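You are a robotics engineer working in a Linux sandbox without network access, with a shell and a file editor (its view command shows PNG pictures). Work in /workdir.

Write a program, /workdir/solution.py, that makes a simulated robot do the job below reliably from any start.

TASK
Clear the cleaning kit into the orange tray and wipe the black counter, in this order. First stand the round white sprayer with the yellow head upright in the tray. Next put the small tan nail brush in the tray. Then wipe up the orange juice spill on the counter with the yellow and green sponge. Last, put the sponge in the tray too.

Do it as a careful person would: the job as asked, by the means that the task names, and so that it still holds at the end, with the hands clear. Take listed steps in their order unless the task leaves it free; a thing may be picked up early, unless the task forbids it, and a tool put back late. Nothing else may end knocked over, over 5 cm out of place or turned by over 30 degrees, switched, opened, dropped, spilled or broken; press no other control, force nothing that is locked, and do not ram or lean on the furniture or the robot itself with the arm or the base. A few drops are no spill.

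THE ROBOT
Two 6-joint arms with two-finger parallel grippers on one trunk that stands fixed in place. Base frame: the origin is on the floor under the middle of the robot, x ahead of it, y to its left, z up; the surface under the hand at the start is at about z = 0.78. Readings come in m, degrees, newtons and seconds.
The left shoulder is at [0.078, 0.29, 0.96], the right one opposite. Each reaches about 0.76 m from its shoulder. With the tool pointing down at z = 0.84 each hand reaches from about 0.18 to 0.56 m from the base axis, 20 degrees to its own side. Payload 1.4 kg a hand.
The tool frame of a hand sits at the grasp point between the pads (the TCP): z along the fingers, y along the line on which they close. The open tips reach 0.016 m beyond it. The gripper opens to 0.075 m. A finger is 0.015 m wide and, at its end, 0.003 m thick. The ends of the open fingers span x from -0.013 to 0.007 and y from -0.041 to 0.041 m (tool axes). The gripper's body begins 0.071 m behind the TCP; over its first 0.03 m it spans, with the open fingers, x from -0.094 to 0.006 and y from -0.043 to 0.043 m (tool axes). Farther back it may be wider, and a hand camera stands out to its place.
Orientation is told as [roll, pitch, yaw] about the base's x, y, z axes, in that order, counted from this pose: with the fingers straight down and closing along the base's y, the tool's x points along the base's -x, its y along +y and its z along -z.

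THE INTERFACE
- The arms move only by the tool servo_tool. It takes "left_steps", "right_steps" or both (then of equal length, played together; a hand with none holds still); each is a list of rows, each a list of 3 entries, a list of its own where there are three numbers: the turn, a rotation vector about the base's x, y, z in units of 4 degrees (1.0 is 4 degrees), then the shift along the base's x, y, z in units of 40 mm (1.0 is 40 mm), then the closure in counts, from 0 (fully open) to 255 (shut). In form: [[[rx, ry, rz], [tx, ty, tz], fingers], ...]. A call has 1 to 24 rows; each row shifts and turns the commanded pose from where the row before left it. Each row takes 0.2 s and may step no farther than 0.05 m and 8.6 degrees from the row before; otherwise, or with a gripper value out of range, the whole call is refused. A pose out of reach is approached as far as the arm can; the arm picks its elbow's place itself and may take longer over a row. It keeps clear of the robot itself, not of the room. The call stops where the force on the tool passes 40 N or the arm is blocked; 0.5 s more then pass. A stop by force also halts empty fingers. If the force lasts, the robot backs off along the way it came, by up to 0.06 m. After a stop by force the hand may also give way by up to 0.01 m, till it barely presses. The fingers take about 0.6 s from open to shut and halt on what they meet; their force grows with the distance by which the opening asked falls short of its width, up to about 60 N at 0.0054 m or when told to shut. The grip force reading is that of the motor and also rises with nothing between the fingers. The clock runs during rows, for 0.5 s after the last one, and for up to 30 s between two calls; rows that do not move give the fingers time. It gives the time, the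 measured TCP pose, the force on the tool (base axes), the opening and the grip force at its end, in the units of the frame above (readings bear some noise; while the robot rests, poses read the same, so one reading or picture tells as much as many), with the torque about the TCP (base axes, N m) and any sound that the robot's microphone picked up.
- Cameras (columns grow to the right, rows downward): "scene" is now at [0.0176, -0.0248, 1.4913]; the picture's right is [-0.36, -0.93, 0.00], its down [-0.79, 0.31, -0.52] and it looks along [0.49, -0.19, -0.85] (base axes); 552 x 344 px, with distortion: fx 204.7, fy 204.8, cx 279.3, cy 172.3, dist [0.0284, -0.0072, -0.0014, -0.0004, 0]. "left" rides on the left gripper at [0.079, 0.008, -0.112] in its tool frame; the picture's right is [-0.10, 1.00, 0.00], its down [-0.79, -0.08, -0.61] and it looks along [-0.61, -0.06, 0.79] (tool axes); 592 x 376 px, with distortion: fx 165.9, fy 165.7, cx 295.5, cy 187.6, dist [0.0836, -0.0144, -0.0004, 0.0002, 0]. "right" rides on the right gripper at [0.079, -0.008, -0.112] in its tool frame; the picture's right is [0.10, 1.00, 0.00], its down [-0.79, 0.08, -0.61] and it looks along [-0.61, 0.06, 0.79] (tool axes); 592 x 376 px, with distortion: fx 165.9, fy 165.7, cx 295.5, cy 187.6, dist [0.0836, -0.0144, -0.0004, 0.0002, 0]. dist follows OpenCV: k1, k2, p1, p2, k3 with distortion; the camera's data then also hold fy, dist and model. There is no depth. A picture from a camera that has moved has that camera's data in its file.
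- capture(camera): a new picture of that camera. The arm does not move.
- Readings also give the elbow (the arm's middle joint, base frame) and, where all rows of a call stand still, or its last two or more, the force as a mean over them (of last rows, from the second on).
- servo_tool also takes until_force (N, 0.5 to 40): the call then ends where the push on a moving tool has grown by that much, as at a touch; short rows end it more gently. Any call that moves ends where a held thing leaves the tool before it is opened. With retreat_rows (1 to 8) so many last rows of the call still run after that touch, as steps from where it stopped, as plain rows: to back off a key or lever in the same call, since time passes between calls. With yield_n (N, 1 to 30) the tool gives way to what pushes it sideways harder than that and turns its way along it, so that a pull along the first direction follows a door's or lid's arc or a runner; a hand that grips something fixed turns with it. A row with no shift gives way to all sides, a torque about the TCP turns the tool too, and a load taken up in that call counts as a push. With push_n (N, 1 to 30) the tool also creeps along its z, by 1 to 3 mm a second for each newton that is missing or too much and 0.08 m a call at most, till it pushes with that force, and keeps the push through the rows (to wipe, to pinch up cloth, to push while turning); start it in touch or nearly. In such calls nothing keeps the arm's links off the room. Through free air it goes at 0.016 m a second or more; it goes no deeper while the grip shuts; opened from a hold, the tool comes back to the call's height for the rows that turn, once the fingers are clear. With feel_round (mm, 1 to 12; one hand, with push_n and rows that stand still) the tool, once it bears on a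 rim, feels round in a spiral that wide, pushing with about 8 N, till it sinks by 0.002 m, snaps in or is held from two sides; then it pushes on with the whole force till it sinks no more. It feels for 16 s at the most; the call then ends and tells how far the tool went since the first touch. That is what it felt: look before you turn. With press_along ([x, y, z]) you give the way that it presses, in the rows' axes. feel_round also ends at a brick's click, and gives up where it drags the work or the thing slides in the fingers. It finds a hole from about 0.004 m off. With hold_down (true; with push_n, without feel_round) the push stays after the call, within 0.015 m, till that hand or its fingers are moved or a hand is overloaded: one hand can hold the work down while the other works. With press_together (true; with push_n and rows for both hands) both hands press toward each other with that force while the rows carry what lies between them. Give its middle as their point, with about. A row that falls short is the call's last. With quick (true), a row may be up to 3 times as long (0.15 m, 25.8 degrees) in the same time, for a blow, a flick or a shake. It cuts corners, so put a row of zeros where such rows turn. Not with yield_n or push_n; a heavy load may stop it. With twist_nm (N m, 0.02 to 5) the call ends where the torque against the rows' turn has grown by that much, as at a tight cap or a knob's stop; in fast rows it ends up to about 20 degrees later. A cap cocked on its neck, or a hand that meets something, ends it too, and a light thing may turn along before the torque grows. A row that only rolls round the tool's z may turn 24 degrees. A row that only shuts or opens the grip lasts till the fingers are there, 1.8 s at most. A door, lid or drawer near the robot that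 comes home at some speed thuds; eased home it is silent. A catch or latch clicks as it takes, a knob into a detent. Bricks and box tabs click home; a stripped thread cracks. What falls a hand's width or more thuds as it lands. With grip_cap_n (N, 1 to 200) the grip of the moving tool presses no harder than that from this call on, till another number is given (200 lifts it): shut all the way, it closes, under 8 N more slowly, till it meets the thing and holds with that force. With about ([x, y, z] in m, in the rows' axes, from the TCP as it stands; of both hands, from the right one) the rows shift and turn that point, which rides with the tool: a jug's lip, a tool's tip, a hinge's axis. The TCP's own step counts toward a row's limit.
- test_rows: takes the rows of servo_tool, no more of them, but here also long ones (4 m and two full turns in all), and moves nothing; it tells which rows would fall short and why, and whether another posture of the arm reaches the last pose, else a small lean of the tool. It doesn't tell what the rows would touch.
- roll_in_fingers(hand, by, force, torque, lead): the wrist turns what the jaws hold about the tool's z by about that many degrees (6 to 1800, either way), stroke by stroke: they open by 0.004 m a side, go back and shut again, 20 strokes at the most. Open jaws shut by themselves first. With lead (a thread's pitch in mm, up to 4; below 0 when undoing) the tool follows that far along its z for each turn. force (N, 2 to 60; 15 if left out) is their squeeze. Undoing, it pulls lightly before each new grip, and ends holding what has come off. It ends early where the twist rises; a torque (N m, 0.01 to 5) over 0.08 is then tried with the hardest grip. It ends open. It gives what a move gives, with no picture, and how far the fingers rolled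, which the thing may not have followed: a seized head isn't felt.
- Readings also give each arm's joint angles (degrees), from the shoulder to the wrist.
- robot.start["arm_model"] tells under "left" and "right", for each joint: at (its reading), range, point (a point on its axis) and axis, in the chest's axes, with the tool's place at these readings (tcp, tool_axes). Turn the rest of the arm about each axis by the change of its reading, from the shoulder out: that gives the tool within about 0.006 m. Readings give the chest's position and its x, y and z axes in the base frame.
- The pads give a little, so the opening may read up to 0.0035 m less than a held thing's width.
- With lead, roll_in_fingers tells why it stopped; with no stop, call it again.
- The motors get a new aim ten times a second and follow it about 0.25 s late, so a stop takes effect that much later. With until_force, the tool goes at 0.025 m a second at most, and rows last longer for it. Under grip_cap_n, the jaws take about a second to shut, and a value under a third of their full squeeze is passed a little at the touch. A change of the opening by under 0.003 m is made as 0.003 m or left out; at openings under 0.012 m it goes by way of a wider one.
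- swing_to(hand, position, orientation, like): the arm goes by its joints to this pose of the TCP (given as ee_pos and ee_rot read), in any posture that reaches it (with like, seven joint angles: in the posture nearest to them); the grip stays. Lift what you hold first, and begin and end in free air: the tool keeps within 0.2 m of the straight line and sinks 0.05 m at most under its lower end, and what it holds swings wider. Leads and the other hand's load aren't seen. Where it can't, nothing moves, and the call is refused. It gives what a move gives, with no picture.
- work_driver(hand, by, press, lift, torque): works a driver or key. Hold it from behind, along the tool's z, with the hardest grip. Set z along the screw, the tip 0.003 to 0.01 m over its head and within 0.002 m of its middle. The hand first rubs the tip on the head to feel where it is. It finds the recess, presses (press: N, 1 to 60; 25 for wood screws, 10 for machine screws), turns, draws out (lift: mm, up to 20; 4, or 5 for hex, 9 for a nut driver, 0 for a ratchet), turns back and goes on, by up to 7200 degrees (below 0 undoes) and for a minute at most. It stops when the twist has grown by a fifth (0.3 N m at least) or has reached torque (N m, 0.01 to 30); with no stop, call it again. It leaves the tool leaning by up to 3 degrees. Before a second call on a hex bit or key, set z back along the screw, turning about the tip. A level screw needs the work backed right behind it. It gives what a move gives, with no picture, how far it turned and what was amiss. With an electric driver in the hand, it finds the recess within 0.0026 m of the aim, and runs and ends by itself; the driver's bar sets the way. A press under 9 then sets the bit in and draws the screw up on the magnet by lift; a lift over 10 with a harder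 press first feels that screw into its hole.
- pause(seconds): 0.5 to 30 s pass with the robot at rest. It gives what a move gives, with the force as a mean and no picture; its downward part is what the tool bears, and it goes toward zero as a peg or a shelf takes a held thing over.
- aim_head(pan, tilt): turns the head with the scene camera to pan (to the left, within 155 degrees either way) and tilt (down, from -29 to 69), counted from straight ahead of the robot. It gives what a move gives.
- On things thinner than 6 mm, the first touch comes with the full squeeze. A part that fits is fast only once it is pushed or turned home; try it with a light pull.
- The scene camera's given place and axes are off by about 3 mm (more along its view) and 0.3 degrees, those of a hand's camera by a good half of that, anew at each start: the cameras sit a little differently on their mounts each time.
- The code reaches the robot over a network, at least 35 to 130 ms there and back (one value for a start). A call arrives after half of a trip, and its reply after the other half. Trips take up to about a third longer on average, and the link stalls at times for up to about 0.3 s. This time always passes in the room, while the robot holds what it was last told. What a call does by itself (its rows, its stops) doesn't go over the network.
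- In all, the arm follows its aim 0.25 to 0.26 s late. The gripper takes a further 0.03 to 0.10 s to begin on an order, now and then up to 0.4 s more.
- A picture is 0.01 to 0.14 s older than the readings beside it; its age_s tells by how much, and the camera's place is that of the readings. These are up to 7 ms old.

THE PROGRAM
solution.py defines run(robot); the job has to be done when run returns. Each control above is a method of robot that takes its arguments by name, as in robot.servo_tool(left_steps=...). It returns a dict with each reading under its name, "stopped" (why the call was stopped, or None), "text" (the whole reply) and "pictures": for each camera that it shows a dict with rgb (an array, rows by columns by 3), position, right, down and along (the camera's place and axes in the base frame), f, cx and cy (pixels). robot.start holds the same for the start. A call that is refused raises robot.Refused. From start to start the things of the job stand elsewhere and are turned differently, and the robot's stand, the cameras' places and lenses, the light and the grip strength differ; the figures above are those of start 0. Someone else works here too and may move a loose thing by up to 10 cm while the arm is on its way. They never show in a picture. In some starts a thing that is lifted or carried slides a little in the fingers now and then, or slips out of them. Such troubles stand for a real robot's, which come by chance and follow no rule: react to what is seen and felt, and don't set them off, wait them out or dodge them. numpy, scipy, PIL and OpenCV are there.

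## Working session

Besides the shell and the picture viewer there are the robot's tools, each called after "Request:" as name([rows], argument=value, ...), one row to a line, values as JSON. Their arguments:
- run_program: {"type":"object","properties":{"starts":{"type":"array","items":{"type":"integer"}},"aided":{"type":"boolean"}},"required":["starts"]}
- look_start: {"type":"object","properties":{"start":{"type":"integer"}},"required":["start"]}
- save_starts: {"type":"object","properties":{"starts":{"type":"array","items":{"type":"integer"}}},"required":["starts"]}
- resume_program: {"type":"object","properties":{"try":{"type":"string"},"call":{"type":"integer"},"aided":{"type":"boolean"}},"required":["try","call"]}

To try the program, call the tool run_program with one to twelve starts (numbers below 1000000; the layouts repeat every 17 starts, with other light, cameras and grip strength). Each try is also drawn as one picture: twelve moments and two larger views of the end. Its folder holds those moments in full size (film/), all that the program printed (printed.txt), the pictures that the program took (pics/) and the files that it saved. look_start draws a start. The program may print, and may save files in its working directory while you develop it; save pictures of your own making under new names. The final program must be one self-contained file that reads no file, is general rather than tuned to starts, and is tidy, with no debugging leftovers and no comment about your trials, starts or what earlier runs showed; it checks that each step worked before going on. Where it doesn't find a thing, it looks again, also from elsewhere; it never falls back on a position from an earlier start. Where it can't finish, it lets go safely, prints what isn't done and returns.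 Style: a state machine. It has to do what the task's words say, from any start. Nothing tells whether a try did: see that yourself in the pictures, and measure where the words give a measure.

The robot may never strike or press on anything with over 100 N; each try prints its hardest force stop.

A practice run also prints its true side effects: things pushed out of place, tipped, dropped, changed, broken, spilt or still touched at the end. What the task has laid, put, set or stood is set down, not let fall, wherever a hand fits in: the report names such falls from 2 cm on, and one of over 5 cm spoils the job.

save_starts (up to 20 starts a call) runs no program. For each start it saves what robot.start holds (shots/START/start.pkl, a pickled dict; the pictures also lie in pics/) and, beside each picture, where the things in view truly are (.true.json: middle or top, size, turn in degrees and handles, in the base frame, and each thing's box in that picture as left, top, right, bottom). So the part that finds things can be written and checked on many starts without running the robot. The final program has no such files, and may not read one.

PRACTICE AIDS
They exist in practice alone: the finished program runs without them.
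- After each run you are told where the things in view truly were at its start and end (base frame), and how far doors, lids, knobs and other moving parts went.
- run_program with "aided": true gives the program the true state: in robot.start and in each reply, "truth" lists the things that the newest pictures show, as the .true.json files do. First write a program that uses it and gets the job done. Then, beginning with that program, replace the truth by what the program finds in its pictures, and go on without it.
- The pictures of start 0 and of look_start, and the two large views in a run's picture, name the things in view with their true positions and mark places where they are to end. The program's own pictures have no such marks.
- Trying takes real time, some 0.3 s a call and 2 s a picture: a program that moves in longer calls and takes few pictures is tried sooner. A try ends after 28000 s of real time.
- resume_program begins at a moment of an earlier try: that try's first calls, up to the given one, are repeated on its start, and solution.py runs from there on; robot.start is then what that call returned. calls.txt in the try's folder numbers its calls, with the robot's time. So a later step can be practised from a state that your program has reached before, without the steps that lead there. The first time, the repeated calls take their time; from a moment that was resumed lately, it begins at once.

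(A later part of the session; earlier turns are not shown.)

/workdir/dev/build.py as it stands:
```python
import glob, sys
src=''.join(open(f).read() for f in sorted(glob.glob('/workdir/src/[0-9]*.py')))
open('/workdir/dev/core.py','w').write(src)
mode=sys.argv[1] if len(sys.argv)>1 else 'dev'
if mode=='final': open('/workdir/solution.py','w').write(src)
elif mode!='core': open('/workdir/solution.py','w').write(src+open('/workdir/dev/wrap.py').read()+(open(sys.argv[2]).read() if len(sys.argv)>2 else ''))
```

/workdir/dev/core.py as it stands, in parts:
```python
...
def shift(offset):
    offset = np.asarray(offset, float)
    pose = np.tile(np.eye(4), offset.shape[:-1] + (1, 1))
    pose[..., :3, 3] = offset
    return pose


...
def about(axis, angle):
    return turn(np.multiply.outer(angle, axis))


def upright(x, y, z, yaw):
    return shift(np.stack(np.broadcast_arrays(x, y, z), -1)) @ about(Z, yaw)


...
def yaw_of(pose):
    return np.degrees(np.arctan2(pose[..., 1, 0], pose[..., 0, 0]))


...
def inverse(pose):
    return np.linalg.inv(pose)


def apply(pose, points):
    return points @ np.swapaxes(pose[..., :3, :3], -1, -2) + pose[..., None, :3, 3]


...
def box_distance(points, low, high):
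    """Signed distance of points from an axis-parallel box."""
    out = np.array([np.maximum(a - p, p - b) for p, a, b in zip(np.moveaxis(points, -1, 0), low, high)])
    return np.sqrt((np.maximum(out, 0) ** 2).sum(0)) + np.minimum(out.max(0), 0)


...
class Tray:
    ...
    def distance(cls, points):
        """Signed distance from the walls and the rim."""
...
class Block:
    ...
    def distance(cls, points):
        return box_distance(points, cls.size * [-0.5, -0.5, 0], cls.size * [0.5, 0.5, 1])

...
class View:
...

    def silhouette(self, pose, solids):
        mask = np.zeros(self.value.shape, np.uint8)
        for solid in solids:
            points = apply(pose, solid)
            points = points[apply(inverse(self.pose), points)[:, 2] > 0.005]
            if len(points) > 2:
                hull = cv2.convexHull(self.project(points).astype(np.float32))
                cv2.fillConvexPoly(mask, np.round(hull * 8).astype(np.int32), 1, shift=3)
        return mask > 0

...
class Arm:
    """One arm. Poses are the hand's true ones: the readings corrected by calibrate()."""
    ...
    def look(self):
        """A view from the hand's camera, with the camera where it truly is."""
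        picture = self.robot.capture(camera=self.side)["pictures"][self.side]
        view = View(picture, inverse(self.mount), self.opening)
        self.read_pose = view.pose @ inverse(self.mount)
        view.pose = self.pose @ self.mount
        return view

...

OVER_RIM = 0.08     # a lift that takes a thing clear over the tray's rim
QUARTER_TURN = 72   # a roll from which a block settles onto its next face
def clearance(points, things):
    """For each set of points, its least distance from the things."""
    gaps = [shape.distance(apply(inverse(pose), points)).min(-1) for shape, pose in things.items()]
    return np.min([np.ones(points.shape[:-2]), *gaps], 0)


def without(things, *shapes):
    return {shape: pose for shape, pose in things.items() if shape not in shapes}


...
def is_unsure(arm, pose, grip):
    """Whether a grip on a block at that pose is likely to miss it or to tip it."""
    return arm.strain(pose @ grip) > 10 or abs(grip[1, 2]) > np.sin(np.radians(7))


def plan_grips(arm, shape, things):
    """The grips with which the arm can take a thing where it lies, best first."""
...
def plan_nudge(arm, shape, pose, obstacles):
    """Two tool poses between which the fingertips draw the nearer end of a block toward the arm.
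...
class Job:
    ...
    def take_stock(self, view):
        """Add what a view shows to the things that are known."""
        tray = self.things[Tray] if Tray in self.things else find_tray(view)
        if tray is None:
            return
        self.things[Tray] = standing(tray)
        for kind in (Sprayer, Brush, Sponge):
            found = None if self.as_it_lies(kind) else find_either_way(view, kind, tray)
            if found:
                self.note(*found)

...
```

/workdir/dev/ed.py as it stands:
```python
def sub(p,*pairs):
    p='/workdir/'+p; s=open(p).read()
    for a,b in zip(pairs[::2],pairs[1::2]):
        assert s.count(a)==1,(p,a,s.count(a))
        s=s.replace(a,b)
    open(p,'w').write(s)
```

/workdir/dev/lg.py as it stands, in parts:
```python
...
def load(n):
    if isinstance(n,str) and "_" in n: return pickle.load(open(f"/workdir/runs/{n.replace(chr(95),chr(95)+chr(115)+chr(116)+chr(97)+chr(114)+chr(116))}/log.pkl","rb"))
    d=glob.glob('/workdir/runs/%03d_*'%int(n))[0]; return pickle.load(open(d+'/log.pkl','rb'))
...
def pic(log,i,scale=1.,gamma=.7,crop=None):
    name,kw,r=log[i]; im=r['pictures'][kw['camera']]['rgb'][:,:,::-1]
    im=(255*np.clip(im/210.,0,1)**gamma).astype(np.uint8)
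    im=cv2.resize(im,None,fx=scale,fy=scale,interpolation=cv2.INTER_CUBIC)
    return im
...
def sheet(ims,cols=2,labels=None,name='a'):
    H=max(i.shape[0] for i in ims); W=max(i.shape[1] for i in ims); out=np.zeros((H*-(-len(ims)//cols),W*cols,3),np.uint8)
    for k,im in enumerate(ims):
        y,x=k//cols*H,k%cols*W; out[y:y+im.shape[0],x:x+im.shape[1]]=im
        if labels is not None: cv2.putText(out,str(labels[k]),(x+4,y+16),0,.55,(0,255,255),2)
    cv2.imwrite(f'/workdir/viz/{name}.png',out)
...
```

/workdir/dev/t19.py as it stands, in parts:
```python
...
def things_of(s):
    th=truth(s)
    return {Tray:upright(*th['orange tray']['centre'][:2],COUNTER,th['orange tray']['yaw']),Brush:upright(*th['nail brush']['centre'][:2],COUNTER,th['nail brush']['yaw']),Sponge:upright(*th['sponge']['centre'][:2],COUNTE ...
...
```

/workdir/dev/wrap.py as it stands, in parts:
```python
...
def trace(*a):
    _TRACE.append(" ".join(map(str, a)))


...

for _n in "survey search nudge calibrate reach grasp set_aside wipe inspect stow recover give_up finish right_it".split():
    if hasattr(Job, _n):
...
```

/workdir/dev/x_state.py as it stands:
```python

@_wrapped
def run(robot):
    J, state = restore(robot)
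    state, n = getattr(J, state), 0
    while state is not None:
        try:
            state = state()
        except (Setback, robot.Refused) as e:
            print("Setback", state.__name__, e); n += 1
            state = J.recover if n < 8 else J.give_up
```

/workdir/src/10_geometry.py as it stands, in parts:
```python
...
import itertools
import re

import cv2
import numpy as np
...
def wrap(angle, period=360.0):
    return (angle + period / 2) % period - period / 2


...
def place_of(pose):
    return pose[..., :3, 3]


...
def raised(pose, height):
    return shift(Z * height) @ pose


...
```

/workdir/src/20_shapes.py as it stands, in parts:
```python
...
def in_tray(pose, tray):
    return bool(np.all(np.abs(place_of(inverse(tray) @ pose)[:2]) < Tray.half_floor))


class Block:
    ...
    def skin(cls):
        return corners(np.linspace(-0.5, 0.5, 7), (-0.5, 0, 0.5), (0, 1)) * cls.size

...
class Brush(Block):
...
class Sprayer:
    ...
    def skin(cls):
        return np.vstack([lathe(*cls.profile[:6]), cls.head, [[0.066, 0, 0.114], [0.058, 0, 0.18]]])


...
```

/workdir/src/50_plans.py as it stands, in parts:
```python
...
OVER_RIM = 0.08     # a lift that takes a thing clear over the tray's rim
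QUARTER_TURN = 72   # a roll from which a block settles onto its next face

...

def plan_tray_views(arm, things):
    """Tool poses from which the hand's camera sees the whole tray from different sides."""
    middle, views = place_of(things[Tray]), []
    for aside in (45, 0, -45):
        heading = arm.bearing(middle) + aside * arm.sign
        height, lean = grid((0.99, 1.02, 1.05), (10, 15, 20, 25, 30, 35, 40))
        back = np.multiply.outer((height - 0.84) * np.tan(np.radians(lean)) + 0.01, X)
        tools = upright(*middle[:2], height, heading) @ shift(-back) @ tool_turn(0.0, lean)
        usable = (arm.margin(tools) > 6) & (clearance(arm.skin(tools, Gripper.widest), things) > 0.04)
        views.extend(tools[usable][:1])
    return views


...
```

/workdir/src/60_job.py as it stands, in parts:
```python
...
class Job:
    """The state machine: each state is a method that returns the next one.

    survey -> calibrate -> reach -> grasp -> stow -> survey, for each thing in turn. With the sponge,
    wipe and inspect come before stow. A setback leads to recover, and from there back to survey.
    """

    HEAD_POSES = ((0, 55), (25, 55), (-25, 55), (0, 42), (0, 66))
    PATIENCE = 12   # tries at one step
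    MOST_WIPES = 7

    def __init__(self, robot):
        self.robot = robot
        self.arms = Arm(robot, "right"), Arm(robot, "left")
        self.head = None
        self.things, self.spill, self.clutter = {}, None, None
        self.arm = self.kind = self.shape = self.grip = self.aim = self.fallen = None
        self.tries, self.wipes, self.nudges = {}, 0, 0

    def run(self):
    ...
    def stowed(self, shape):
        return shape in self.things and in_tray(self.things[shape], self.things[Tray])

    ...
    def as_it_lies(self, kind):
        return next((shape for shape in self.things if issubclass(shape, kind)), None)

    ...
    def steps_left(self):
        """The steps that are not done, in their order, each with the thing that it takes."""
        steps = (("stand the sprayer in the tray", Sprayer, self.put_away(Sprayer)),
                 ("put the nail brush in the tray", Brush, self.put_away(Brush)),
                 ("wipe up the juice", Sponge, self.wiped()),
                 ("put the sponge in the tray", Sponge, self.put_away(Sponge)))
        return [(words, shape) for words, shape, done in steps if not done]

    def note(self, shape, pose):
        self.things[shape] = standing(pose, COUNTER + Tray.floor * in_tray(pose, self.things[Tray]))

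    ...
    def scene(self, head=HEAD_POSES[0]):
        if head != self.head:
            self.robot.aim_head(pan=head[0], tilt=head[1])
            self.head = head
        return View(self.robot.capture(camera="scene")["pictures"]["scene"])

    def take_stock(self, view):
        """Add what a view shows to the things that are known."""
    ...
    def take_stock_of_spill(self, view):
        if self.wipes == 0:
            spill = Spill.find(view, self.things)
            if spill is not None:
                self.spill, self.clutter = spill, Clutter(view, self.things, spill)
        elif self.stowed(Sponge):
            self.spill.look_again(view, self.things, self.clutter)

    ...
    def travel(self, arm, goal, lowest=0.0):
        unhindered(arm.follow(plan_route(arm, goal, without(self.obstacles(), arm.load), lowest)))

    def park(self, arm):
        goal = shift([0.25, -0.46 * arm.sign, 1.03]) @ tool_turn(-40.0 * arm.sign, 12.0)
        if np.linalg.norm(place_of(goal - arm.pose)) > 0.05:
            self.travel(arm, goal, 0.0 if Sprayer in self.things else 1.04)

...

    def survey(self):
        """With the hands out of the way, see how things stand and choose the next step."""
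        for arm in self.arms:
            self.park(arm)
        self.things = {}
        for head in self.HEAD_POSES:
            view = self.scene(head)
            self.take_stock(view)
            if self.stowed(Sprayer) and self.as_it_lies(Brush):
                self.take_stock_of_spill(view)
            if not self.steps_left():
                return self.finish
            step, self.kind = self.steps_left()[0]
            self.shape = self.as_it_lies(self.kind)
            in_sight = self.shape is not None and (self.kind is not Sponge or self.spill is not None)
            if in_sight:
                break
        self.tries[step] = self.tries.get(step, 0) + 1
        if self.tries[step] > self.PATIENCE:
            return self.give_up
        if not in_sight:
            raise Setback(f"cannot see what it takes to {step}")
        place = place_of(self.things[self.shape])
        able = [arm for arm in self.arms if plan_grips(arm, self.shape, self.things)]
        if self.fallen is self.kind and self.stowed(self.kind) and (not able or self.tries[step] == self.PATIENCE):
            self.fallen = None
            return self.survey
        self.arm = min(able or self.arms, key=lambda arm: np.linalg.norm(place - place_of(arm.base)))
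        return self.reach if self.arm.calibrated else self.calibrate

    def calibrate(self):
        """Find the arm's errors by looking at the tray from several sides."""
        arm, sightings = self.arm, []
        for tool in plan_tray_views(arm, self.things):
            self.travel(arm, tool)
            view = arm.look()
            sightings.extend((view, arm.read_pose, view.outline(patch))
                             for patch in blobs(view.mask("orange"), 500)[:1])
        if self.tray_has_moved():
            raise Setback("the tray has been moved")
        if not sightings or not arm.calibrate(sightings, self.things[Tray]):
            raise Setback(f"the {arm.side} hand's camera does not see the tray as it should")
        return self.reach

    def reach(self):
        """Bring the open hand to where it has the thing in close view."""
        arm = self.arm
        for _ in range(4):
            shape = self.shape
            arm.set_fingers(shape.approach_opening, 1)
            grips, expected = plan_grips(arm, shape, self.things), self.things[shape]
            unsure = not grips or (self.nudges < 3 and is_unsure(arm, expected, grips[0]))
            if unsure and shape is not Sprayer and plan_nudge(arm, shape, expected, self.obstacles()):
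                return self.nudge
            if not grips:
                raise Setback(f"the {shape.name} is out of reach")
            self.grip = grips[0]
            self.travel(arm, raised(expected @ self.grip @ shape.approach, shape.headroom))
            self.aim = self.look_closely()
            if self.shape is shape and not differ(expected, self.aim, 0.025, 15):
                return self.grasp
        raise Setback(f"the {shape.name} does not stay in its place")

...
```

View /workdir/viz/a.png

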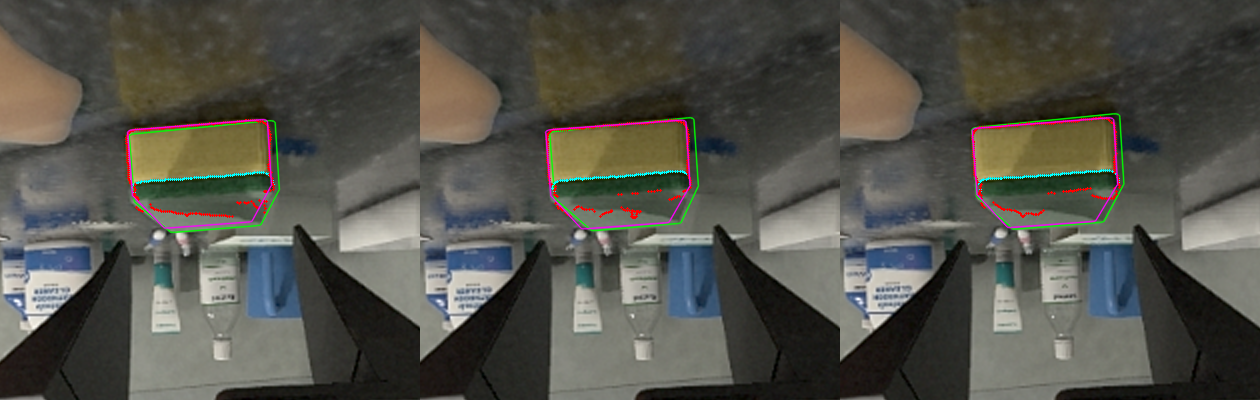

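```bash
cd /workdir && for r in runs/0{14,18,19,20,21,27,28}_*; do python3 - $r <<'E'
import sys,re
t=open(sys.argv[1]+'/trace.txt').read()
prev=None;out=[]
for l in t.split('\n'):
    m=re.search(r"STATE reach Brush.*'Brush': '\((\S+) (\S+) \S+ y(\S+)",l)
    if m: prev=tuple(map(float,m.groups()))
    elif l.startswith('STATE') and 'grasp' not in l: prev=None
    m=re.search(r"look_closely \w*\((\S+) (\S+) \S+ y(\S+)",l)
    if m and prev:
        c=tuple(map(float,m.groups()))
        if abs(c[0]-prev[0])+abs(c[1]-prev[1])>.025: print(sys.argv[1],prev,'->',c)
        prev=c
E
done; cd dev; cat t19.py | head -20; cat > t49.py <<'E'
from lg import *
from t19 import things_of
from multiprocessing import Pool
def one(s):
    rng=np.random.default_rng(s)
    class R: start=pickle.load(open(f'/workdir/shots/{s}/start.pkl','rb'))
    L=Arm(R,'left'); T=without(things_of(s),Sprayer); out=[]
    for k in range(60):
        a=rng.uniform(0,360); r=rng.uniform(.03,.1)
        p=shift(about(Z,a)[:3,0]*r)@T[Brush]@about(Z,rng.uniform(-30,30))
        gap=clearance(apply(p,Brush.skin()),without(T,Brush))
        if gap<.005 or in_tray(p,T[Tray]) or p[0,3]<T[Sprayer if 0 else Tray][0,3]-.16: continue
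        TT={**T,Brush:p}; g=plan_grips(L,Brush,TT)
        n=plan_nudge(L,Brush,p,TT) is not None
        out.append((gap,bool(g),bool(g) and is_unsure(L,p,g[0]),n))
    return out
if __name__=='__main__':
    R=np.array(sum(Pool().map(one,range(17)),[]),float)
    for a,b in((.005,.015),(.015,.025),(.025,.035),(.035,.05),(.05,2)):
        m=R[(R[:,0]>=a)&(R[:,0]<b)]; print(a,b,len(m),'nogrip',(m[:,1]==0).sum(),'unsure',m[:,2].sum(),'nogrip&nonudge',((m[:,1]==0)&(m[:,3]==0)).sum())
E
OMP_NUM_THREADS=1 python3 t49.py
```

```text
runs/014_start14 (0.264, 0.287, 68.0) -> (0.27, 0.335, 70.0)
runs/018_start13 (0.387, 0.234, 27.0) -> (0.44, 0.222, 24.0)
runs/018_start13 (0.44, 0.222, 24.0) -> (0.467, 0.219, 26.0)
runs/018_start6 (0.318, 0.301, 177.0) -> (0.424, 0.287, 114.0)
runs/020_start27 (0.363, 0.176, 106.0) -> (0.428, 0.193, 109.0)
runs/021_start11011 (0.293, 0.198, 34.0) -> (0.334, 0.23, 34.0)
runs/021_start11011 (0.334, 0.23, 34.0) -> (0.354, 0.247, 35.0)
runs/021_start3003 (0.438, 0.215, 124.0) -> (0.331, 0.294, -168.0)
runs/021_start3003 (0.439, 0.214, 123.0) -> (0.331, 0.294, -168.0)
runs/021_start3003 (0.438, 0.215, 125.0) -> (0.331, 0.294, -168.0)
runs/021_start3003 (0.439, 0.214, 126.0) -> (0.331, 0.294, -168.0)
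runs/021_start6006 (0.327, 0.166, 37.0) -> (0.38, 0.212, 40.0)
runs/021_start7007 (0.298, 0.336, 61.0) -> (0.283, 0.285, 62.0)
runs/027_start31011 (0.296, 0.334, 60.0) -> (0.282, 0.274, 62.0)
import sys,time; sys.path.insert(0,'dev')
from core import *
import pickle
from cam import truth
from per import sponge_yaw
np.set_printoptions(precision=1,suppress=True,linewidth=190)
def things_of(s):
    th=truth(s)
    return {Tray:upright(*th['orange tray']['centre'][:2],COUNTER,th['orange tray']['yaw']),Brush:upright(*th['nail brush']['centre'][:2],COUNTER,th['nail brush']['yaw']),Sponge:upright(*th['sponge']['centre'][:2],COUNTER,sponge_yaw(th['sponge'])),Sprayer:upright(*th['water sprayer']['centre'][:2],COUNTER,90)}
def desc(g):
    z=g[:3,2]; y=g[:3,1]; return 'l%3.0f r%3.0f x%3.0f z%3.0f'%(np.degrees(np.arcsin(-g[2,0]))*1,np.degrees(np.arcsin(y[2])),g[0,3]*1e3,g[2,3]*1e3)
if __name__=='__main__':
  for s in range(17):
    class R: start=pickle.load(open(f'shots/{s}/start.pkl','rb'))
    L,Rr=Arm(R,'left'),Arm(R,'right'); T=things_of(s); out=[]; t=time.process_time()
    T0=dict(T); out.append('%d %d'%(len(plan_tray_views(L,T)),len(plan_tray_views(Rr,T))))
    for sh,A in((Sprayer,Rr),(Brush,L),(Sponge,L)):
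        G=plan_grips(A,sh,T)
        if not G: out.append('NOGRIP'); continue
        g=G[0]; o=desc(g); sk=wrap(yaw_of(g),180); o+=' sk%3.0f'%sk; G=[about(Z,-sk)@g]; sp=plan_spot(A,sh,inverse(G[0]),T)
0.005 0.015 52 nogrip 14 unsure 2.0 nogrip&nonudge 13
0.015 0.025 58 nogrip 5 unsure 3.0 nogrip&nonudge 4
0.025 0.035 39 nogrip 0 unsure 0.0 nogrip&nonudge 0
0.035 0.05 94 nogrip 0 unsure 0.0 nogrip&nonudge 0
0.05 2 646 nogrip 0 unsure 0.0 nogrip&nonudge 0
```

```bash
cd /workdir && cat > /tmp/e1.py <<'E'
import sys,re; sys.path.insert(0,'/workdir/dev')
from ed import sub
sub('src/50_plans.py',
'''def plan_tray_views(arm, things):
    """Tool poses from which the hand's camera sees the whole tray from different sides."""
    middle, views = place_of(things[Tray]), []
''','''def plan_views(arm, middle, things):
    """Tool poses from which the hand's camera looks down on a place from different sides."""
    views = []
''')
s=open('/workdir/src/60_job.py').read()
a=s.index('    def survey(self):'); b=s.index('    def calibrate(self):')
s=s[:a]+'''    def survey(self):
        """With the hands out of the way, see from the head how things stand."""
        for arm in self.arms:
            self.park(arm)
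        self.things = {}
        for head in self.HEAD_POSES:
            view = self.scene(head)
            self.take_stock(view)
            self.take_stock_of_spill(view)
            if self.sees_enough():
                return self.choose
        return self.search

    def search(self):
        """Look with the hands' cameras for what the head does not see."""
        for arm in self.arms if Tray in self.things else ():
            places = place_of(self.things[Tray]), place_of(arm.base) + 0.4 * X
            for tool in [tool for place in places for tool in plan_views(arm, place, self.things)]:
                if not self.sees_enough():
                    self.travel(arm, raised(tool, 0.03), HIGH)
                    self.take_stock(arm.look())
            self.park(arm)
        if self.sees_enough():
            return self.choose
        self.searches += 1
        return self.survey if self.searches < self.MOST_SEARCHES else self.give_up

    def choose(self):
        """Choose the next step and the arm for it."""
        if not self.steps_left():
            return self.finish
        step, self.kind = self.steps_left()[0]
        self.shape = self.as_it_lies(self.kind)
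        self.tries[step] += 1
        able = [arm for arm in self.arms if plan_grips(arm, self.shape, self.things)]
        out_of_tries = self.tries[step] > self.PATIENCE
        if self.fallen is self.kind and self.stowed(self.kind) and (out_of_tries or not able):
            self.fallen = None
            return self.survey
        if out_of_tries:
            return self.give_up
        place = place_of(self.things[self.shape])
        self.arm = min(able or self.arms, key=lambda arm: np.linalg.norm(place - place_of(arm.base)))
        return self.reach if self.arm.calibrated else self.calibrate

'''+s[b:]
open('/workdir/src/60_job.py','w').write(s)
sub('src/60_job.py',
'plan_tray_views(arm, self.things)','plan_views(arm, place_of(self.things[Tray]), self.things)',
'''    MOST_WIPES = 7
''','''    MOST_WIPES, MOST_SEARCHES, MOST_NUDGES = 7, 3, 3
''',
'self.nudges < 3','self.nudges < self.MOST_NUDGES',
'''        self.tries, self.wipes, self.nudges = {}, 0, 0
''','''        self.tries, self.wipes, self.searches, self.nudges = Counter(), 0, 0, 0
''',
'''    def note(self, shape, pose):''','''    def sees_enough(self):
        """Whether all is done, or all that the next step takes has been found."""
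        return all(self.as_it_lies(kind) and (kind is not Sponge or self.spill)
                   for _, kind in self.steps_left()[:1])

    def note(self, shape, pose):''',
'0.0 if Sprayer in self.things else 1.04','0.0 if Sprayer in self.things else HIGH')
sub('src/50_plans.py','''QUARTER_TURN = 72 ''','''HIGH = 1.04         # a height at which the hand passes over the sprayer
QUARTER_TURN = 72 ''')
sub('src/10_geometry.py','import re\n','import re\nfrom collections import Counter\n')
sub('dev/wrap.py','"survey search nudge','"survey search choose nudge')
E
python3 /tmp/e1.py; cat > dev/x_search.py <<'E'

@_wrapped
def run(robot):
    # the head is made blind to the brush and the sponge, so that the hands have to find them
    _ts = Job.take_stock
    def ts(self, view):
        known = set(self.things)
        _ts(self, view)
        if view.value.shape[0] == 344:
            for k in list(self.things):
                if k not in known and k in (Brush, Sponge) and not self.stowed(k):
                    del self.things[k]
    Job.take_stock = ts
    Job(robot).run()
E
python3 dev/build.py dev dev/x_search.py
```

```text
(no output)
```

Request:
run_program(starts=[41,44])

```text
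start 41: the program ran to its end; ended at 289 s after 202 calls; force stops 0; side effects: none; picture: runs/029_start41/film.png
truly, at the start (base frame, m): water sprayer middle [0.36, -0.27, 0.851], turned -90.0 degrees; tray top [0.37, -0.03, 0.784], turned -90.0 degrees; nail brush middle [0.277, 0.25, 0.797], turned 168.0 degrees; sponge middle [0.548, 0.256, 0.796]; red trigger middle [0.36, -0.231, 0.924], turned to -0.0 degrees (shut 0.0, open 20.0); yellow spray head middle [0.36, -0.254, 0.88], turned -90.0 degrees; orange tray middle [0.37, -0.03, 0.809], turned -90.0 degrees; checked cloth middle [0.578, -0.184, 0.792], its own corners [[0.625, -0.123, 0.781], [0.501, -0.095, 0.781], [0.506, -0.281, 0.781], [0.618, -0.243, 0.781]], 52% lying open; empty soap carton middle [0.556, 0.384, 0.797], turned -104.0 degrees; red-striped cloth middle [0.615, 0.015, 0.781], its own corners [[0.504, 0.104, 0.782], [0.515, -0.089, 0.782], [0.725, -0.07, 0.781], [0.712, 0.12, 0.782]], 97% lying open
truly, at the end (base frame, m): water sprayer middle [0.412, -0.092, 0.855], turned -152.0 degrees; tray top [0.37, -0.03, 0.784], turned -90.0 degrees; nail brush middle [0.333, -0.078, 0.801], turned 93.0 degrees; sponge middle [0.388, 0.023, 0.8]; laundry capsule middle [0.541, 0.533, 0.794], turned 4.0 degrees; laundry capsule middle [0.539, 0.576, 0.794], turned -2.0 degrees; empty soap carton middle [0.556, 0.384, 0.797], turned -104.0 degrees; yellow spray head middle [0.426, -0.084, 0.884], turned -152.0 degrees; capsule box middle [0.57, 0.555, 0.8], turned -90.0 degrees; laundry capsule middle [0.601, 0.534, 0.794], turned -4.0 degrees; red trigger middle [0.447, -0.074, 0.928], turned to -0.0 degrees (shut 0.0, open 20.0); laundry capsule middle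 [0.6, 0.577, 0.794], turned 3.0 degrees
truly, parts that move: red trigger turns from 0 (shut) to 20 (open) degrees: -0 at the start, -0 to -0 on the way, -0 at the end; bathroom cleaner trigger turns from 0 (shut) to 20 (open) degrees: -0 at the start, -0 to -0 on the way, -0 at the end; top counter drawer slides from 0 (shut) to 420 (open) mm: 0 at the start, 0 to 0 on the way, 0 at the end; left cupboard door turns from 0 (shut) to 100 (open) degrees: 0 at the start, 0 to 0 on the way, 0 at the end
Setback in stow: stopped in row 4 (right hand): the held thing left the tool; the commanded pose is now the measured one
Setback in grasp: the nail brush is not where it was
Done: the counter is wiped and the kit is in the tray.

start 44: the program ran to its end; ended at 421 s after 276 calls; force stops 0; side effects: none; picture: runs/029_start44/film.png
truly, at the start (base frame, m): water sprayer middle [0.46, -0.27, 0.851], turned -90.0 degrees; tray top [0.47, -0.03, 0.784], turned -90.0 degrees; nail brush middle [0.365, 0.174, 0.797], turned 106.0 degrees; sponge middle [0.707, 0.194, 0.796]; yellow spray head middle [0.46, -0.254, 0.88], turned -90.0 degrees; red trigger middle [0.46, -0.231, 0.924], turned to -0.0 degrees (shut 0.0, open 20.0); orange tray middle [0.47, -0.03, 0.809], turned -90.0 degrees
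truly, at the end (base frame, m): water sprayer middle [0.506, -0.097, 0.855], turned -145.0 degrees; tray top [0.47, -0.03, 0.784], turned -90.0 degrees; nail brush middle [0.422, -0.034, 0.801], turned 90.0 degrees; sponge middle [0.518, 0.022, 0.8]
truly, parts that move: red trigger turns from 0 (shut) to 20 (open) degrees: -0 at the start, -0 to -0 on the way, -0 at the end; bathroom cleaner trigger turns from 0 (shut) to 20 (open) degrees: -0 at the start, -0 to -0 on the way, -0 at the end; top counter drawer slides from 0 (shut) to 420 (open) mm: 0 at the start, 0 to 0 on the way, 0 at the end; left cupboard door turns from 0 (shut) to 100 (open) degrees: 0 at the start, 0 to 0 on the way, 0 at the end
Setback in reach: the sponge is not where it was
Setback in reach: the sponge is not where it was
Setback in reach: the sponge is not where it was
Setback in reach: the sponge is not where it was
Done: the counter is wiped and the kit is in the tray.
```

```bash
cd /workdir && sed -E 's/^(STATE [a-z_]+ [A-Za-z]+) .*(Sprayer.: .[^)]*\)).*/\1 \2/' runs/029_start41/trace.txt | awk '/x6 .* 5[0-9]\.[0-9]/{f=1} f' | head -16 | cut -c1-170; sed -E 's/^(STATE [a-z_]+ [A-Za-z]+) .*(Brush.: .[^)]*\)).*/\1 \2/' runs/029_start41/trace.txt | grep -B12 -A8 "SETBACK the nail" | cut -c1-130;  sed -E 's/^(STATE [a-z_]+ [A-Za-z]+) .*(Sponge.: .[^)]*\)).*/\1 \2/' runs/029_start44/trace.txt | grep -B9  "SETBACK the sponge" | head -22| cut -c1-130
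```

```text
  #27 t41.7 servo r x6  [0.3576, -0.2742, 0.962] [-7.0, -31.0, 93.5] [0.9, -0.1, 0.0] 0.0197 51.7  
  #28 t43.1 servo r x4  [0.3535, -0.2741, 0.9834] [-5.5, -31.2, 92.7] [-0.6, -0.7, -5.8] 0.0197 51.7   err 1.4 4.1 2.7
  #29 capture right
    find_held (array([ 0.6392, -0.8497, -0.4823]), array([-0.001 , -0.0022, -0.0002]))
STATE stow Sprayer Sprayer': '(0.352 -0.277 0.780 y90 t0)
    plan_spot (0.403 -0.102 0.784 y30 t0)
  #30 t45.9 servo r x19  [0.356, -0.2746, 1.0468] [-6.1, -32.2, 77.6] [0.4, -0.3, -0.3] 0.0 40.2 stopped in row 4 (right hand): the held thing left the tool; the commande
SETBACK stopped in row 4 (right hand): the held thing left the tool; the commanded pose is now the measured one
STATE recover Sprayer Sprayer': '(0.352 -0.277 0.780 y90 t0)
STATE survey Sprayer {'Tray': '(0.369 -0.037 0.780 y90 t0)'} juice 434 cpu 4.6
  #31 t51.3 servo r x24  [0.2596, -0.467, 1.0525] [1.8, -18.5, -34.9] [2.1, -2.1, 3.5] 0.0 40.2  
  #32 t52.5 servo r x3  [0.2533, -0.4742, 1.0418] [1.8, -18.3, -39.9] [2.3, -2.1, 2.9] 0.0 40.0  
  #33 capture scene
    find_tray (0.369 -0.037 0.780 y90 t0)
STATE choose Sprayer Sprayer': '(0.352 -0.282 0.780 y77 t0)
    plan_grips lean 30 roll 0 yaw 180
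  #90 capture left
    look_closely Brush(0.276 0.152 0.779 y165 t0)
  #91 t130.8 servo l x1  [0.2532, 0.2047, 0.8685] [2.2, -13.7, -11.8] [-3.4, 1.8, -1.2] 0.0621 0.1  
    plan_grips lean -40 roll 0 yaw -0
  #92 t132.4 servo l x5  [0.2428, 0.1796, 0.8557] [1.9, -36.3, -14.0] [3.5, 0.1, 1.5] 0.0621 0.1  
  #93 capture left
    look_closely Brush(0.289 0.147 0.778 y166 t0)
STATE grasp Brush Brush': '(0.289 0.147 0.780 y166 t0)
  #94 t134.3 servo l x4  [0.265, 0.172, 0.8229] [3.2, -34.3, -13.6] [-3.1, 3.3, 0.0] 0.0621 0.1  ["left hand out of reach, approac
  #95 t135.1 servo l x1  [0.2652, 0.1721, 0.8229] [3.2, -34.3, -13.5] [-1.9, 1.0, 2.1] 0.0621 0.1  ["left hand out of reach, appro
  #96 t135.8 servo l x1  [0.2652, 0.1721, 0.8229] [3.2, -34.3, -13.5] [-2.4, 1.8, 0.9] 0.0621 0.0  ["left hand out of reach, appro
  #97 capture left
SETBACK the nail brush is not where it was
STATE recover Brush Brush': '(0.289 0.147 0.780 y166 t0)
  #98 t138.0 servo l x4  [0.2666, 0.1713, 0.8237] [2.9, -34.6, -13.3] [-1.5, 0.2, 0.7] 0.048 0.1  
  #99 t139.7 servo l x6  [0.2238, 0.1828, 0.8785] [3.2, -35.3, -13.7] [3.6, 1.0, -2.3] 0.048 0.1   err 1.5 -1.0 -1.3
STATE survey Brush Brush': '(0.289 0.147 0.780 y166 t0)
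  #100 t143.1 servo l x14  [0.2602, 0.4484, 1.0332] [1.6, -6.4, 42.0] [-3.9, -3.7, -4.7] 0.048 0.0  
  #101 capture scene
    find_tray (0.369 -0.037 0.780 y90 t0)
  #102 t145.7 aim_h l x0 {'pan': 25, 'tilt': 55} [0.2604, 0.4486, 1.0331] [1.6, -6.3, 42.0] [-1.8, -2.8, -3.1] 0.048 0.0  
  #143 t196.9 servo r x3  [0.2393, -0.4641, 1.0343] [0.5, -13.7, -36.0] [2.6, -2.8, 2.4] 0.0501 0.1  
STATE choose Sponge {'Tray': '(0.472 -0.025 0.780 y90 t0)', 'Sprayer': '(0.517 -0.096 0.784 y33 t0)', 'Brush': '(0.429 -0.031 0.78
    plan_grips lean 50 roll 0 yaw 180
    plan_grips lean 40 roll 0 yaw 180
STATE reach SpongeOnSide {'Tray': '(0.472 -0.025 0.780 y90 t0)', 'Sprayer': '(0.517 -0.096 0.784 y33 t0)', 'Brush': '(0.429 -0.031
  #144 t197.9 servo l x1  [0.2505, 0.4601, 1.0342] [-2.4, -11.6, 45.2] [0.2, 0.1, -0.7] 0.0601 0.1  
    plan_grips lean 40 roll 0 yaw 180
  #145 t202.3 servo l x19  [0.5454, 0.074, 0.894] [-4.0, -38.2, 38.7] [-6.6, 4.5, -1.2] 0.0601 0.1  
  #146 capture left
SETBACK the sponge is not where it was
--
  #164 t234.0 servo r x3  [0.2412, -0.4634, 1.0357] [0.4, -13.8, -35.8] [1.8, -1.8, 1.8] 0.0501 0.1  
STATE choose SpongeOnSide {'Tray': '(0.472 -0.025 0.780 y90 t0)', 'Sprayer': '(0.517 -0.096 0.784 y34 t0)', 'Brush': '(0.428 -0.03
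    plan_grips lean 50 roll 0 yaw 180
    plan_grips lean 40 roll 0 yaw 180
STATE reach SpongeOnSide {'Tray': '(0.472 -0.025 0.780 y90 t0)', 'Sprayer': '(0.517 -0.096 0.784 y34 t0)', 'Brush': '(0.428 -0.031
  #165 t235.0 servo l x1  [0.2485, 0.462, 1.0389] [-2.0, -11.9, 45.1] [1.9, 0.9, 1.2] 0.0601 0.1  
    plan_grips lean 40 roll 0 yaw 180
  #166 t239.6 servo l x20  [0.557, 0.0791, 0.8958] [-4.6, -38.5, 40.6] [-6.1, 4.0, -0.3] 0.0601 0.0  
  #167 capture left
SETBACK the sponge is not where it was
--
```

```bash
cd /workdir && grep -E "^  #94 " runs/029_start41/trace.txt | cut -c100-400; grep -E "STATE reach SpongeOn" runs/029_start44/trace.txt | cut -c1-260; grep -B6 "#143 " runs/029_start44/trace.txt | cut -c1-100; cd dev; cat > t48.py <<'E'
from lg import *
a=load('029_41'); b=load('029_44')
i=[k for k in range(143) if b[k][0]=='capture'][-1]
print(i)
sheet([pic(a,93),pic(a,97),pic(b,i),pic(b,146)],2,[93,97,i,146])
E
python3 t48.py
```

```text
left hand out of reach, approached as far as the arm can: row 4 (row 4: the arm would meet the robot's body; short by 0.006 m and 0.0 degrees)"] err 5.6 -0.5 -2.3
STATE reach SpongeOnSide {'Tray': '(0.472 -0.025 0.780 y90 t0)', 'Sprayer': '(0.517 -0.096 0.784 y33 t0)', 'Brush': '(0.429 -0.031 0.784 y90 t0)', 'SpongeOnSide': '(0.594 0.103 0.780 y33 t0)'} juice 412 cpu 18.2
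STATE reach SpongeOnSide {'Tray': '(0.472 -0.025 0.780 y90 t0)', 'Sprayer': '(0.517 -0.096 0.784 y34 t0)', 'Brush': '(0.428 -0.031 0.784 y90 t0)', 'SpongeOnSide': '(0.599 0.107 0.780 y35 t0)'} juice 408 cpu 21.9
STATE reach SpongeOnBack {'Tray': '(0.472 -0.025 0.780 y90 t0)', 'Sprayer': '(0.517 -0.096 0.784 y31 t0)', 'Brush': '(0.429 -0.031 0.784 y89 t0)', 'SpongeOnBack': '(0.602 0.118 0.780 y50 t0)'} juice 408 cpu 25.9
STATE reach SpongeOnSide {'Tray': '(0.472 -0.025 0.780 y90 t0)', 'Sprayer': '(0.517 -0.096 0.784 y36 t0)', 'Brush': '(0.428 -0.031 0.784 y89 t0)', 'SpongeOnSide': '(0.599 0.111 0.780 y33 t0)'} juice 415 cpu 29.6
  #138 capture scene
STATE search Sponge {'Tray': '(0.472 -0.025 0.780 y90 t0)', 'Sprayer': '(0.517 -0.096 0.784 y33 t0)'
  #139 t188.1 servo r x24  [0.4415, -0.212, 1.0533] [-0.4, -32.9, 69.1] [-3.4, -0.4, -1.5] 0.0501 0.
  #140 t189.4 servo r x4  [0.4488, -0.1604, 1.0542] [-4.2, -35.8, 84.3] [-5.8, -0.6, -3.6] 0.0501 0.
  #141 capture right
  #142 t195.8 servo r x24  [0.2621, -0.4549, 1.0373] [1.8, -14.5, -27.1] [0.3, -0.5, 2.3] 0.0501 0.0
  #143 t196.9 servo r x3  [0.2393, -0.4641, 1.0343] [0.5, -13.7, -36.0] [2.6, -2.8, 2.4] 0.0501 0.1 
141
```

View /workdir/viz/a.png

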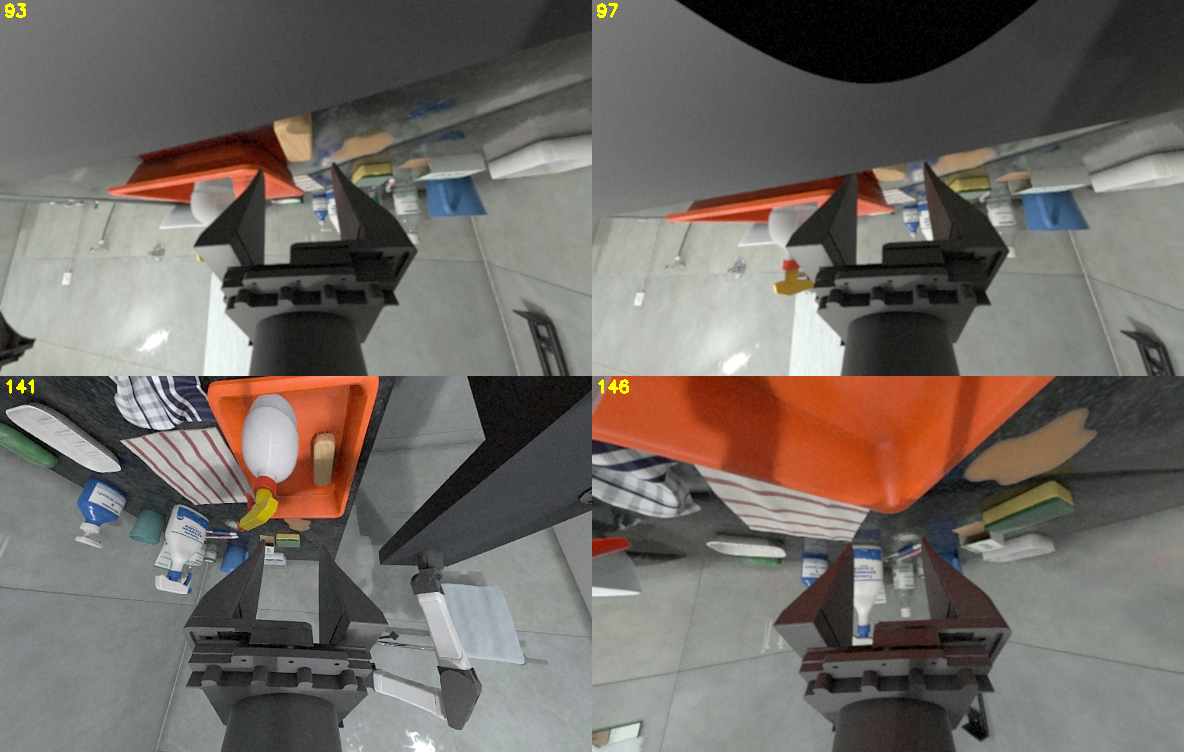

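```bash
cd /workdir && cat > /tmp/e1.py <<'E'
import sys,re; sys.path.insert(0,'/workdir/dev')
from ed import sub
sub('src/50_plans.py',
'''    """For each set of points, its least distance from the things."""
    gaps = [shape.distance(apply(inverse(pose), points)).min(-1) for shape, pose in things.items()]
    return np.min([np.ones(points.shape[:-2]), *gaps], 0)
''','''    """For each set of points, its least distance from the things and from the robot's stand."""
    gaps = [shape.distance(apply(inverse(pose), points)) for shape, pose in things.items()]
    return np.min([box_distance(points, *STAND), *gaps], 0).min(-1)
''',
'''OVER_RIM = 0.08 ''','''STAND = (-0.3, -0.5, 0.0), (0.162, 0.5, 0.86)
OVER_RIM = 0.08 ''')
sub('src/60_job.py',
'''            if found:
                self.note(*found)''','''            if found and view.looks_down_on(found[1]):
                self.note(*found)''',
'0.4 * X','0.45 * X')
sub('src/30_vision.py',
'''    def silhouette(self, pose, solids):''','''    def looks_down_on(self, pose):
        """Whether a thing is seen steeply enough to tell where it is."""
        x, y, z = place_of(self.pose - pose)
        return np.hypot(x, y) < 1.2 * z

    def silhouette(self, pose, solids):''')
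E
python3 /tmp/e1.py; python3 dev/build.py core; cd dev; cat > t50.py <<'E'
from lg import *
from t19 import things_of
import core
for s in range(17):
    class R: start=pickle.load(open(f'/workdir/shots/{s}/start.pkl','rb'))
    L=Arm(R,'left'); T=without(things_of(s),Sprayer); out=[]
    for st in ((.162,.5,.86),(-.2,.5,.1)):
        core.STAND=((-.3,-.5,0),st)
        g=plan_grips(L,Brush,T)[0]; t=T[Brush]@g
        out.append('lean %3.0f roll %3.0f back %3.0f gap %3.0f'%(*np.degrees(np.arcsin(g[:2,2])),g[0,3]*1e3,1e3*box_distance(L.skin(t,.062),(-.3,-.5,0),(.162,.5,.86)).min()))
    print(s,place_of(T[Brush])[:2],round(yaw_of(T[Brush])),*out,sep=' | ')
core.STAND=((-.3,-.5,0),(.162,.5,.86))
T=without(things_of(7),Sprayer); T[Brush]=upright(.28,.15,.78,166); g=plan_grips(L,Brush,T); print(len(g),np.degrees(np.arcsin(g[0][:2,2])),place_of(g[0]))
E
python3 t50.py; OMP_NUM_THREADS=1 python3 t49.py
```

```text
0 | [0.4 0.1] | -15 | lean  20 roll   0 back  -3 gap 139 | lean  20 roll   0 back  -3 gap 139
1 | [0.4 0.3] | 108 | lean -20 roll   0 back   3 gap 131 | lean -20 roll   0 back   3 gap 131
2 | [0.4 0.3] | 98 | lean -20 roll   0 back   3 gap 164 | lean -20 roll   0 back   3 gap 164
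3 | [0.3 0.3] | -120 | lean -20 roll   0 back   3 gap  51 | lean -20 roll   0 back   3 gap  51
4 | [0.4 0.3] | 7 | lean  20 roll   0 back  -3 gap  69 | lean  20 roll   0 back  -3 gap  69
5 | [0.3 0.2] | -142 | lean -20 roll   0 back   3 gap  49 | lean -20 roll   0 back   3 gap  49
6 | [0.3 0.3] | 177 | lean -20 roll   0 back   3 gap  26 | lean -20 roll   0 back   3 gap  26
7 | [0.3 0.2] | 168 | lean -20 roll   0 back   3 gap  11 | lean -20 roll   0 back   3 gap  11
8 | [0.3 0.3] | -122 | lean -20 roll   0 back   3 gap  46 | lean -20 roll   0 back   3 gap  46
9 | [0.3 0.3] | 119 | lean -20 roll   0 back   3 gap  47 | lean -20 roll   0 back   3 gap  47
10 | [0.4 0.2] | 106 | lean -20 roll   0 back   3 gap 141 | lean -20 roll   0 back   3 gap 141
11 | [0.3 0.2] | -170 | lean -20 roll   0 back   3 gap  33 | lean -20 roll   0 back   3 gap  33
12 | [0.3 0.2] | 68 | lean -20 roll   0 back   3 gap  83 | lean -20 roll   0 back   3 gap  83
13 | [0.4 0.2] | 27 | lean  20 roll   0 back  -3 gap  88 | lean  20 roll   0 back  -3 gap  88
14 | [0.3 0.3] | -112 | lean -20 roll   0 back   3 gap  35 | lean -20 roll   0 back   3 gap  35
15 | [0.3 0.2] | -165 | lean -20 roll   0 back   3 gap  28 | lean -20 roll   0 back   3 gap  28
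16 | [0.4 0.2] | 138 | lean -20 roll   0 back   3 gap  95 | lean -20 roll   0 back   3 gap  95
24 [-20.   0.] [ 0. -0.  0.]
0.005 0.015 67 nogrip 17 unsure 3.0 nogrip&nonudge 16
0.015 0.025 71 nogrip 5 unsure 4.0 nogrip&nonudge 4
0.025 0.035 63 nogrip 0 unsure 0.0 nogrip&nonudge 0
0.035 0.05 123 nogrip 0 unsure 0.0 nogrip&nonudge 0
0.05 2 558 nogrip 0 unsure 0.0 nogrip&nonudge 0
```

```bash
cd /workdir && python3 dev/mk.py 014_2 100 dev/x_state.py | cut -c1-900; python3 dev/mk.py 014_6 100 dev/x_state.py | cut -c1-900; python3 dev/mk.py 018_19 100 dev/x_state.py | cut -c1-900
```

```text
state grasp [(0, 'survey'), (4, 'calibrate'), (11, 'reach'), (14, 'grasp'), (26, 'stow'), (36, 'survey'), (38, 'calibrate'), (45, 'reach'), (48, 'grasp'), (55, 'stow'), (68, 'survey'), (70, 'reach'), (73, 'grasp'), (83, 'recover'), (85, 'survey'), (87, 'recover'), (87, 'survey'), (88, 'recover'), (88, 'survey'), (89, 'recover'), (89, 'survey'), (90, 'recover'), (90, 'survey'), (91, 'reach'), (94, 'grasp'), (104, 'recover'), (106, 'survey'), (116, 'recover'), (116, 'survey'), (126, 'give_up')]
state reach [(0, 'survey'), (4, 'calibrate'), (11, 'reach'), (15, 'grasp'), (25, 'stow'), (35, 'survey'), (37, 'calibrate'), (45, 'reach'), (48, 'grasp'), (57, 'stow'), (70, 'survey'), (73, 'reach'), (77, 'grasp'), (87, 'recover'), (89, 'survey'), (92, 'reach'), (95, 'recover'), (97, 'survey'), (100, 'reach'), (103, 'recover'), (105, 'survey'), (108, 'reach'), (111, 'recover'), (113, 'survey'), (116, 'reach'), (119, 'recover'), (121, 'survey'), (124, 'reach'), (127, 'recover'), (129, 'survey'), (132, 'reach'), (135, 'recover'), (137, 'survey'), (140, 'give_up')]
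state grasp [(0, 'survey'), (4, 'calibrate'), (11, 'reach'), (14, 'grasp'), (30, 'stow'), (40, 'survey'), (42, 'calibrate'), (49, 'reach'), (52, 'grasp'), (66, 'stow'), (79, 'survey'), (81, 'reach'), (84, 'grasp'), (105, 'recover'), (107, 'survey'), (117, 'recover'), (117, 'survey'), (127, 'recover'), (127, 'survey'), (137, 'recover'), (137, 'survey'), (147, 'recover'), (147, 'survey'), (157, 'recover'), (157, 'survey'), (167, 'recover'), (167, 'survey'), (177, 'give_up')]
```

```bash
cd /workdir && python3 dev/mk.py 014_2 107 dev/x_state.py | cut -c1-20
```

```text
state survey [(0, 's
```

Request:
resume_program(try="014_start2", call=107)

```text
start 2: the program ran to its end; ended at 495 s after 244 calls; force stops 0; side effects: none; picture: runs/030_start2/film.png
truly, at the start (base frame, m): water sprayer middle [0.46, -0.27, 0.851], turned -90.0 degrees; tray top [0.47, -0.03, 0.784], turned -90.0 degrees; nail brush middle [0.385, 0.258, 0.797], turned 98.0 degrees; sponge middle [0.623, 0.195, 0.796]; yellow spray head middle [0.46, -0.254, 0.88], turned -90.0 degrees; red trigger middle [0.46, -0.231, 0.924], turned to -0.0 degrees (shut 0.0, open 20.0); orange tray middle [0.47, -0.03, 0.809], turned -90.0 degrees
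truly, at the end (base frame, m): water sprayer middle [0.504, -0.094, 0.855], turned -148.0 degrees; tray top [0.47, -0.03, 0.784], turned -90.0 degrees; nail brush middle [0.424, -0.04, 0.801], turned 90.0 degrees; sponge middle [0.509, 0.03, 0.8]
truly, parts that move: red trigger turns from 0 (shut) to 20 (open) degrees: -0 at the start, -0 to -0 on the way, -0 at the end; bathroom cleaner trigger turns from 0 (shut) to 20 (open) degrees: -0 at the start, -0 to -0 on the way, -0 at the end; top counter drawer slides from 0 (shut) to 420 (open) mm: 0 at the start, 0 to 0 on the way, 0 at the end; middle counter drawer slides from 0 (shut) to 420 (open) mm: 0 at the start, 0 to 0 on the way, 0 at the end; left cupboard door turns from 0 (shut) to 100 (open) degrees: 0 at the start, 0 to 0 on the way, 0 at the end
Done: the counter is wiped and the kit is in the tray.
```

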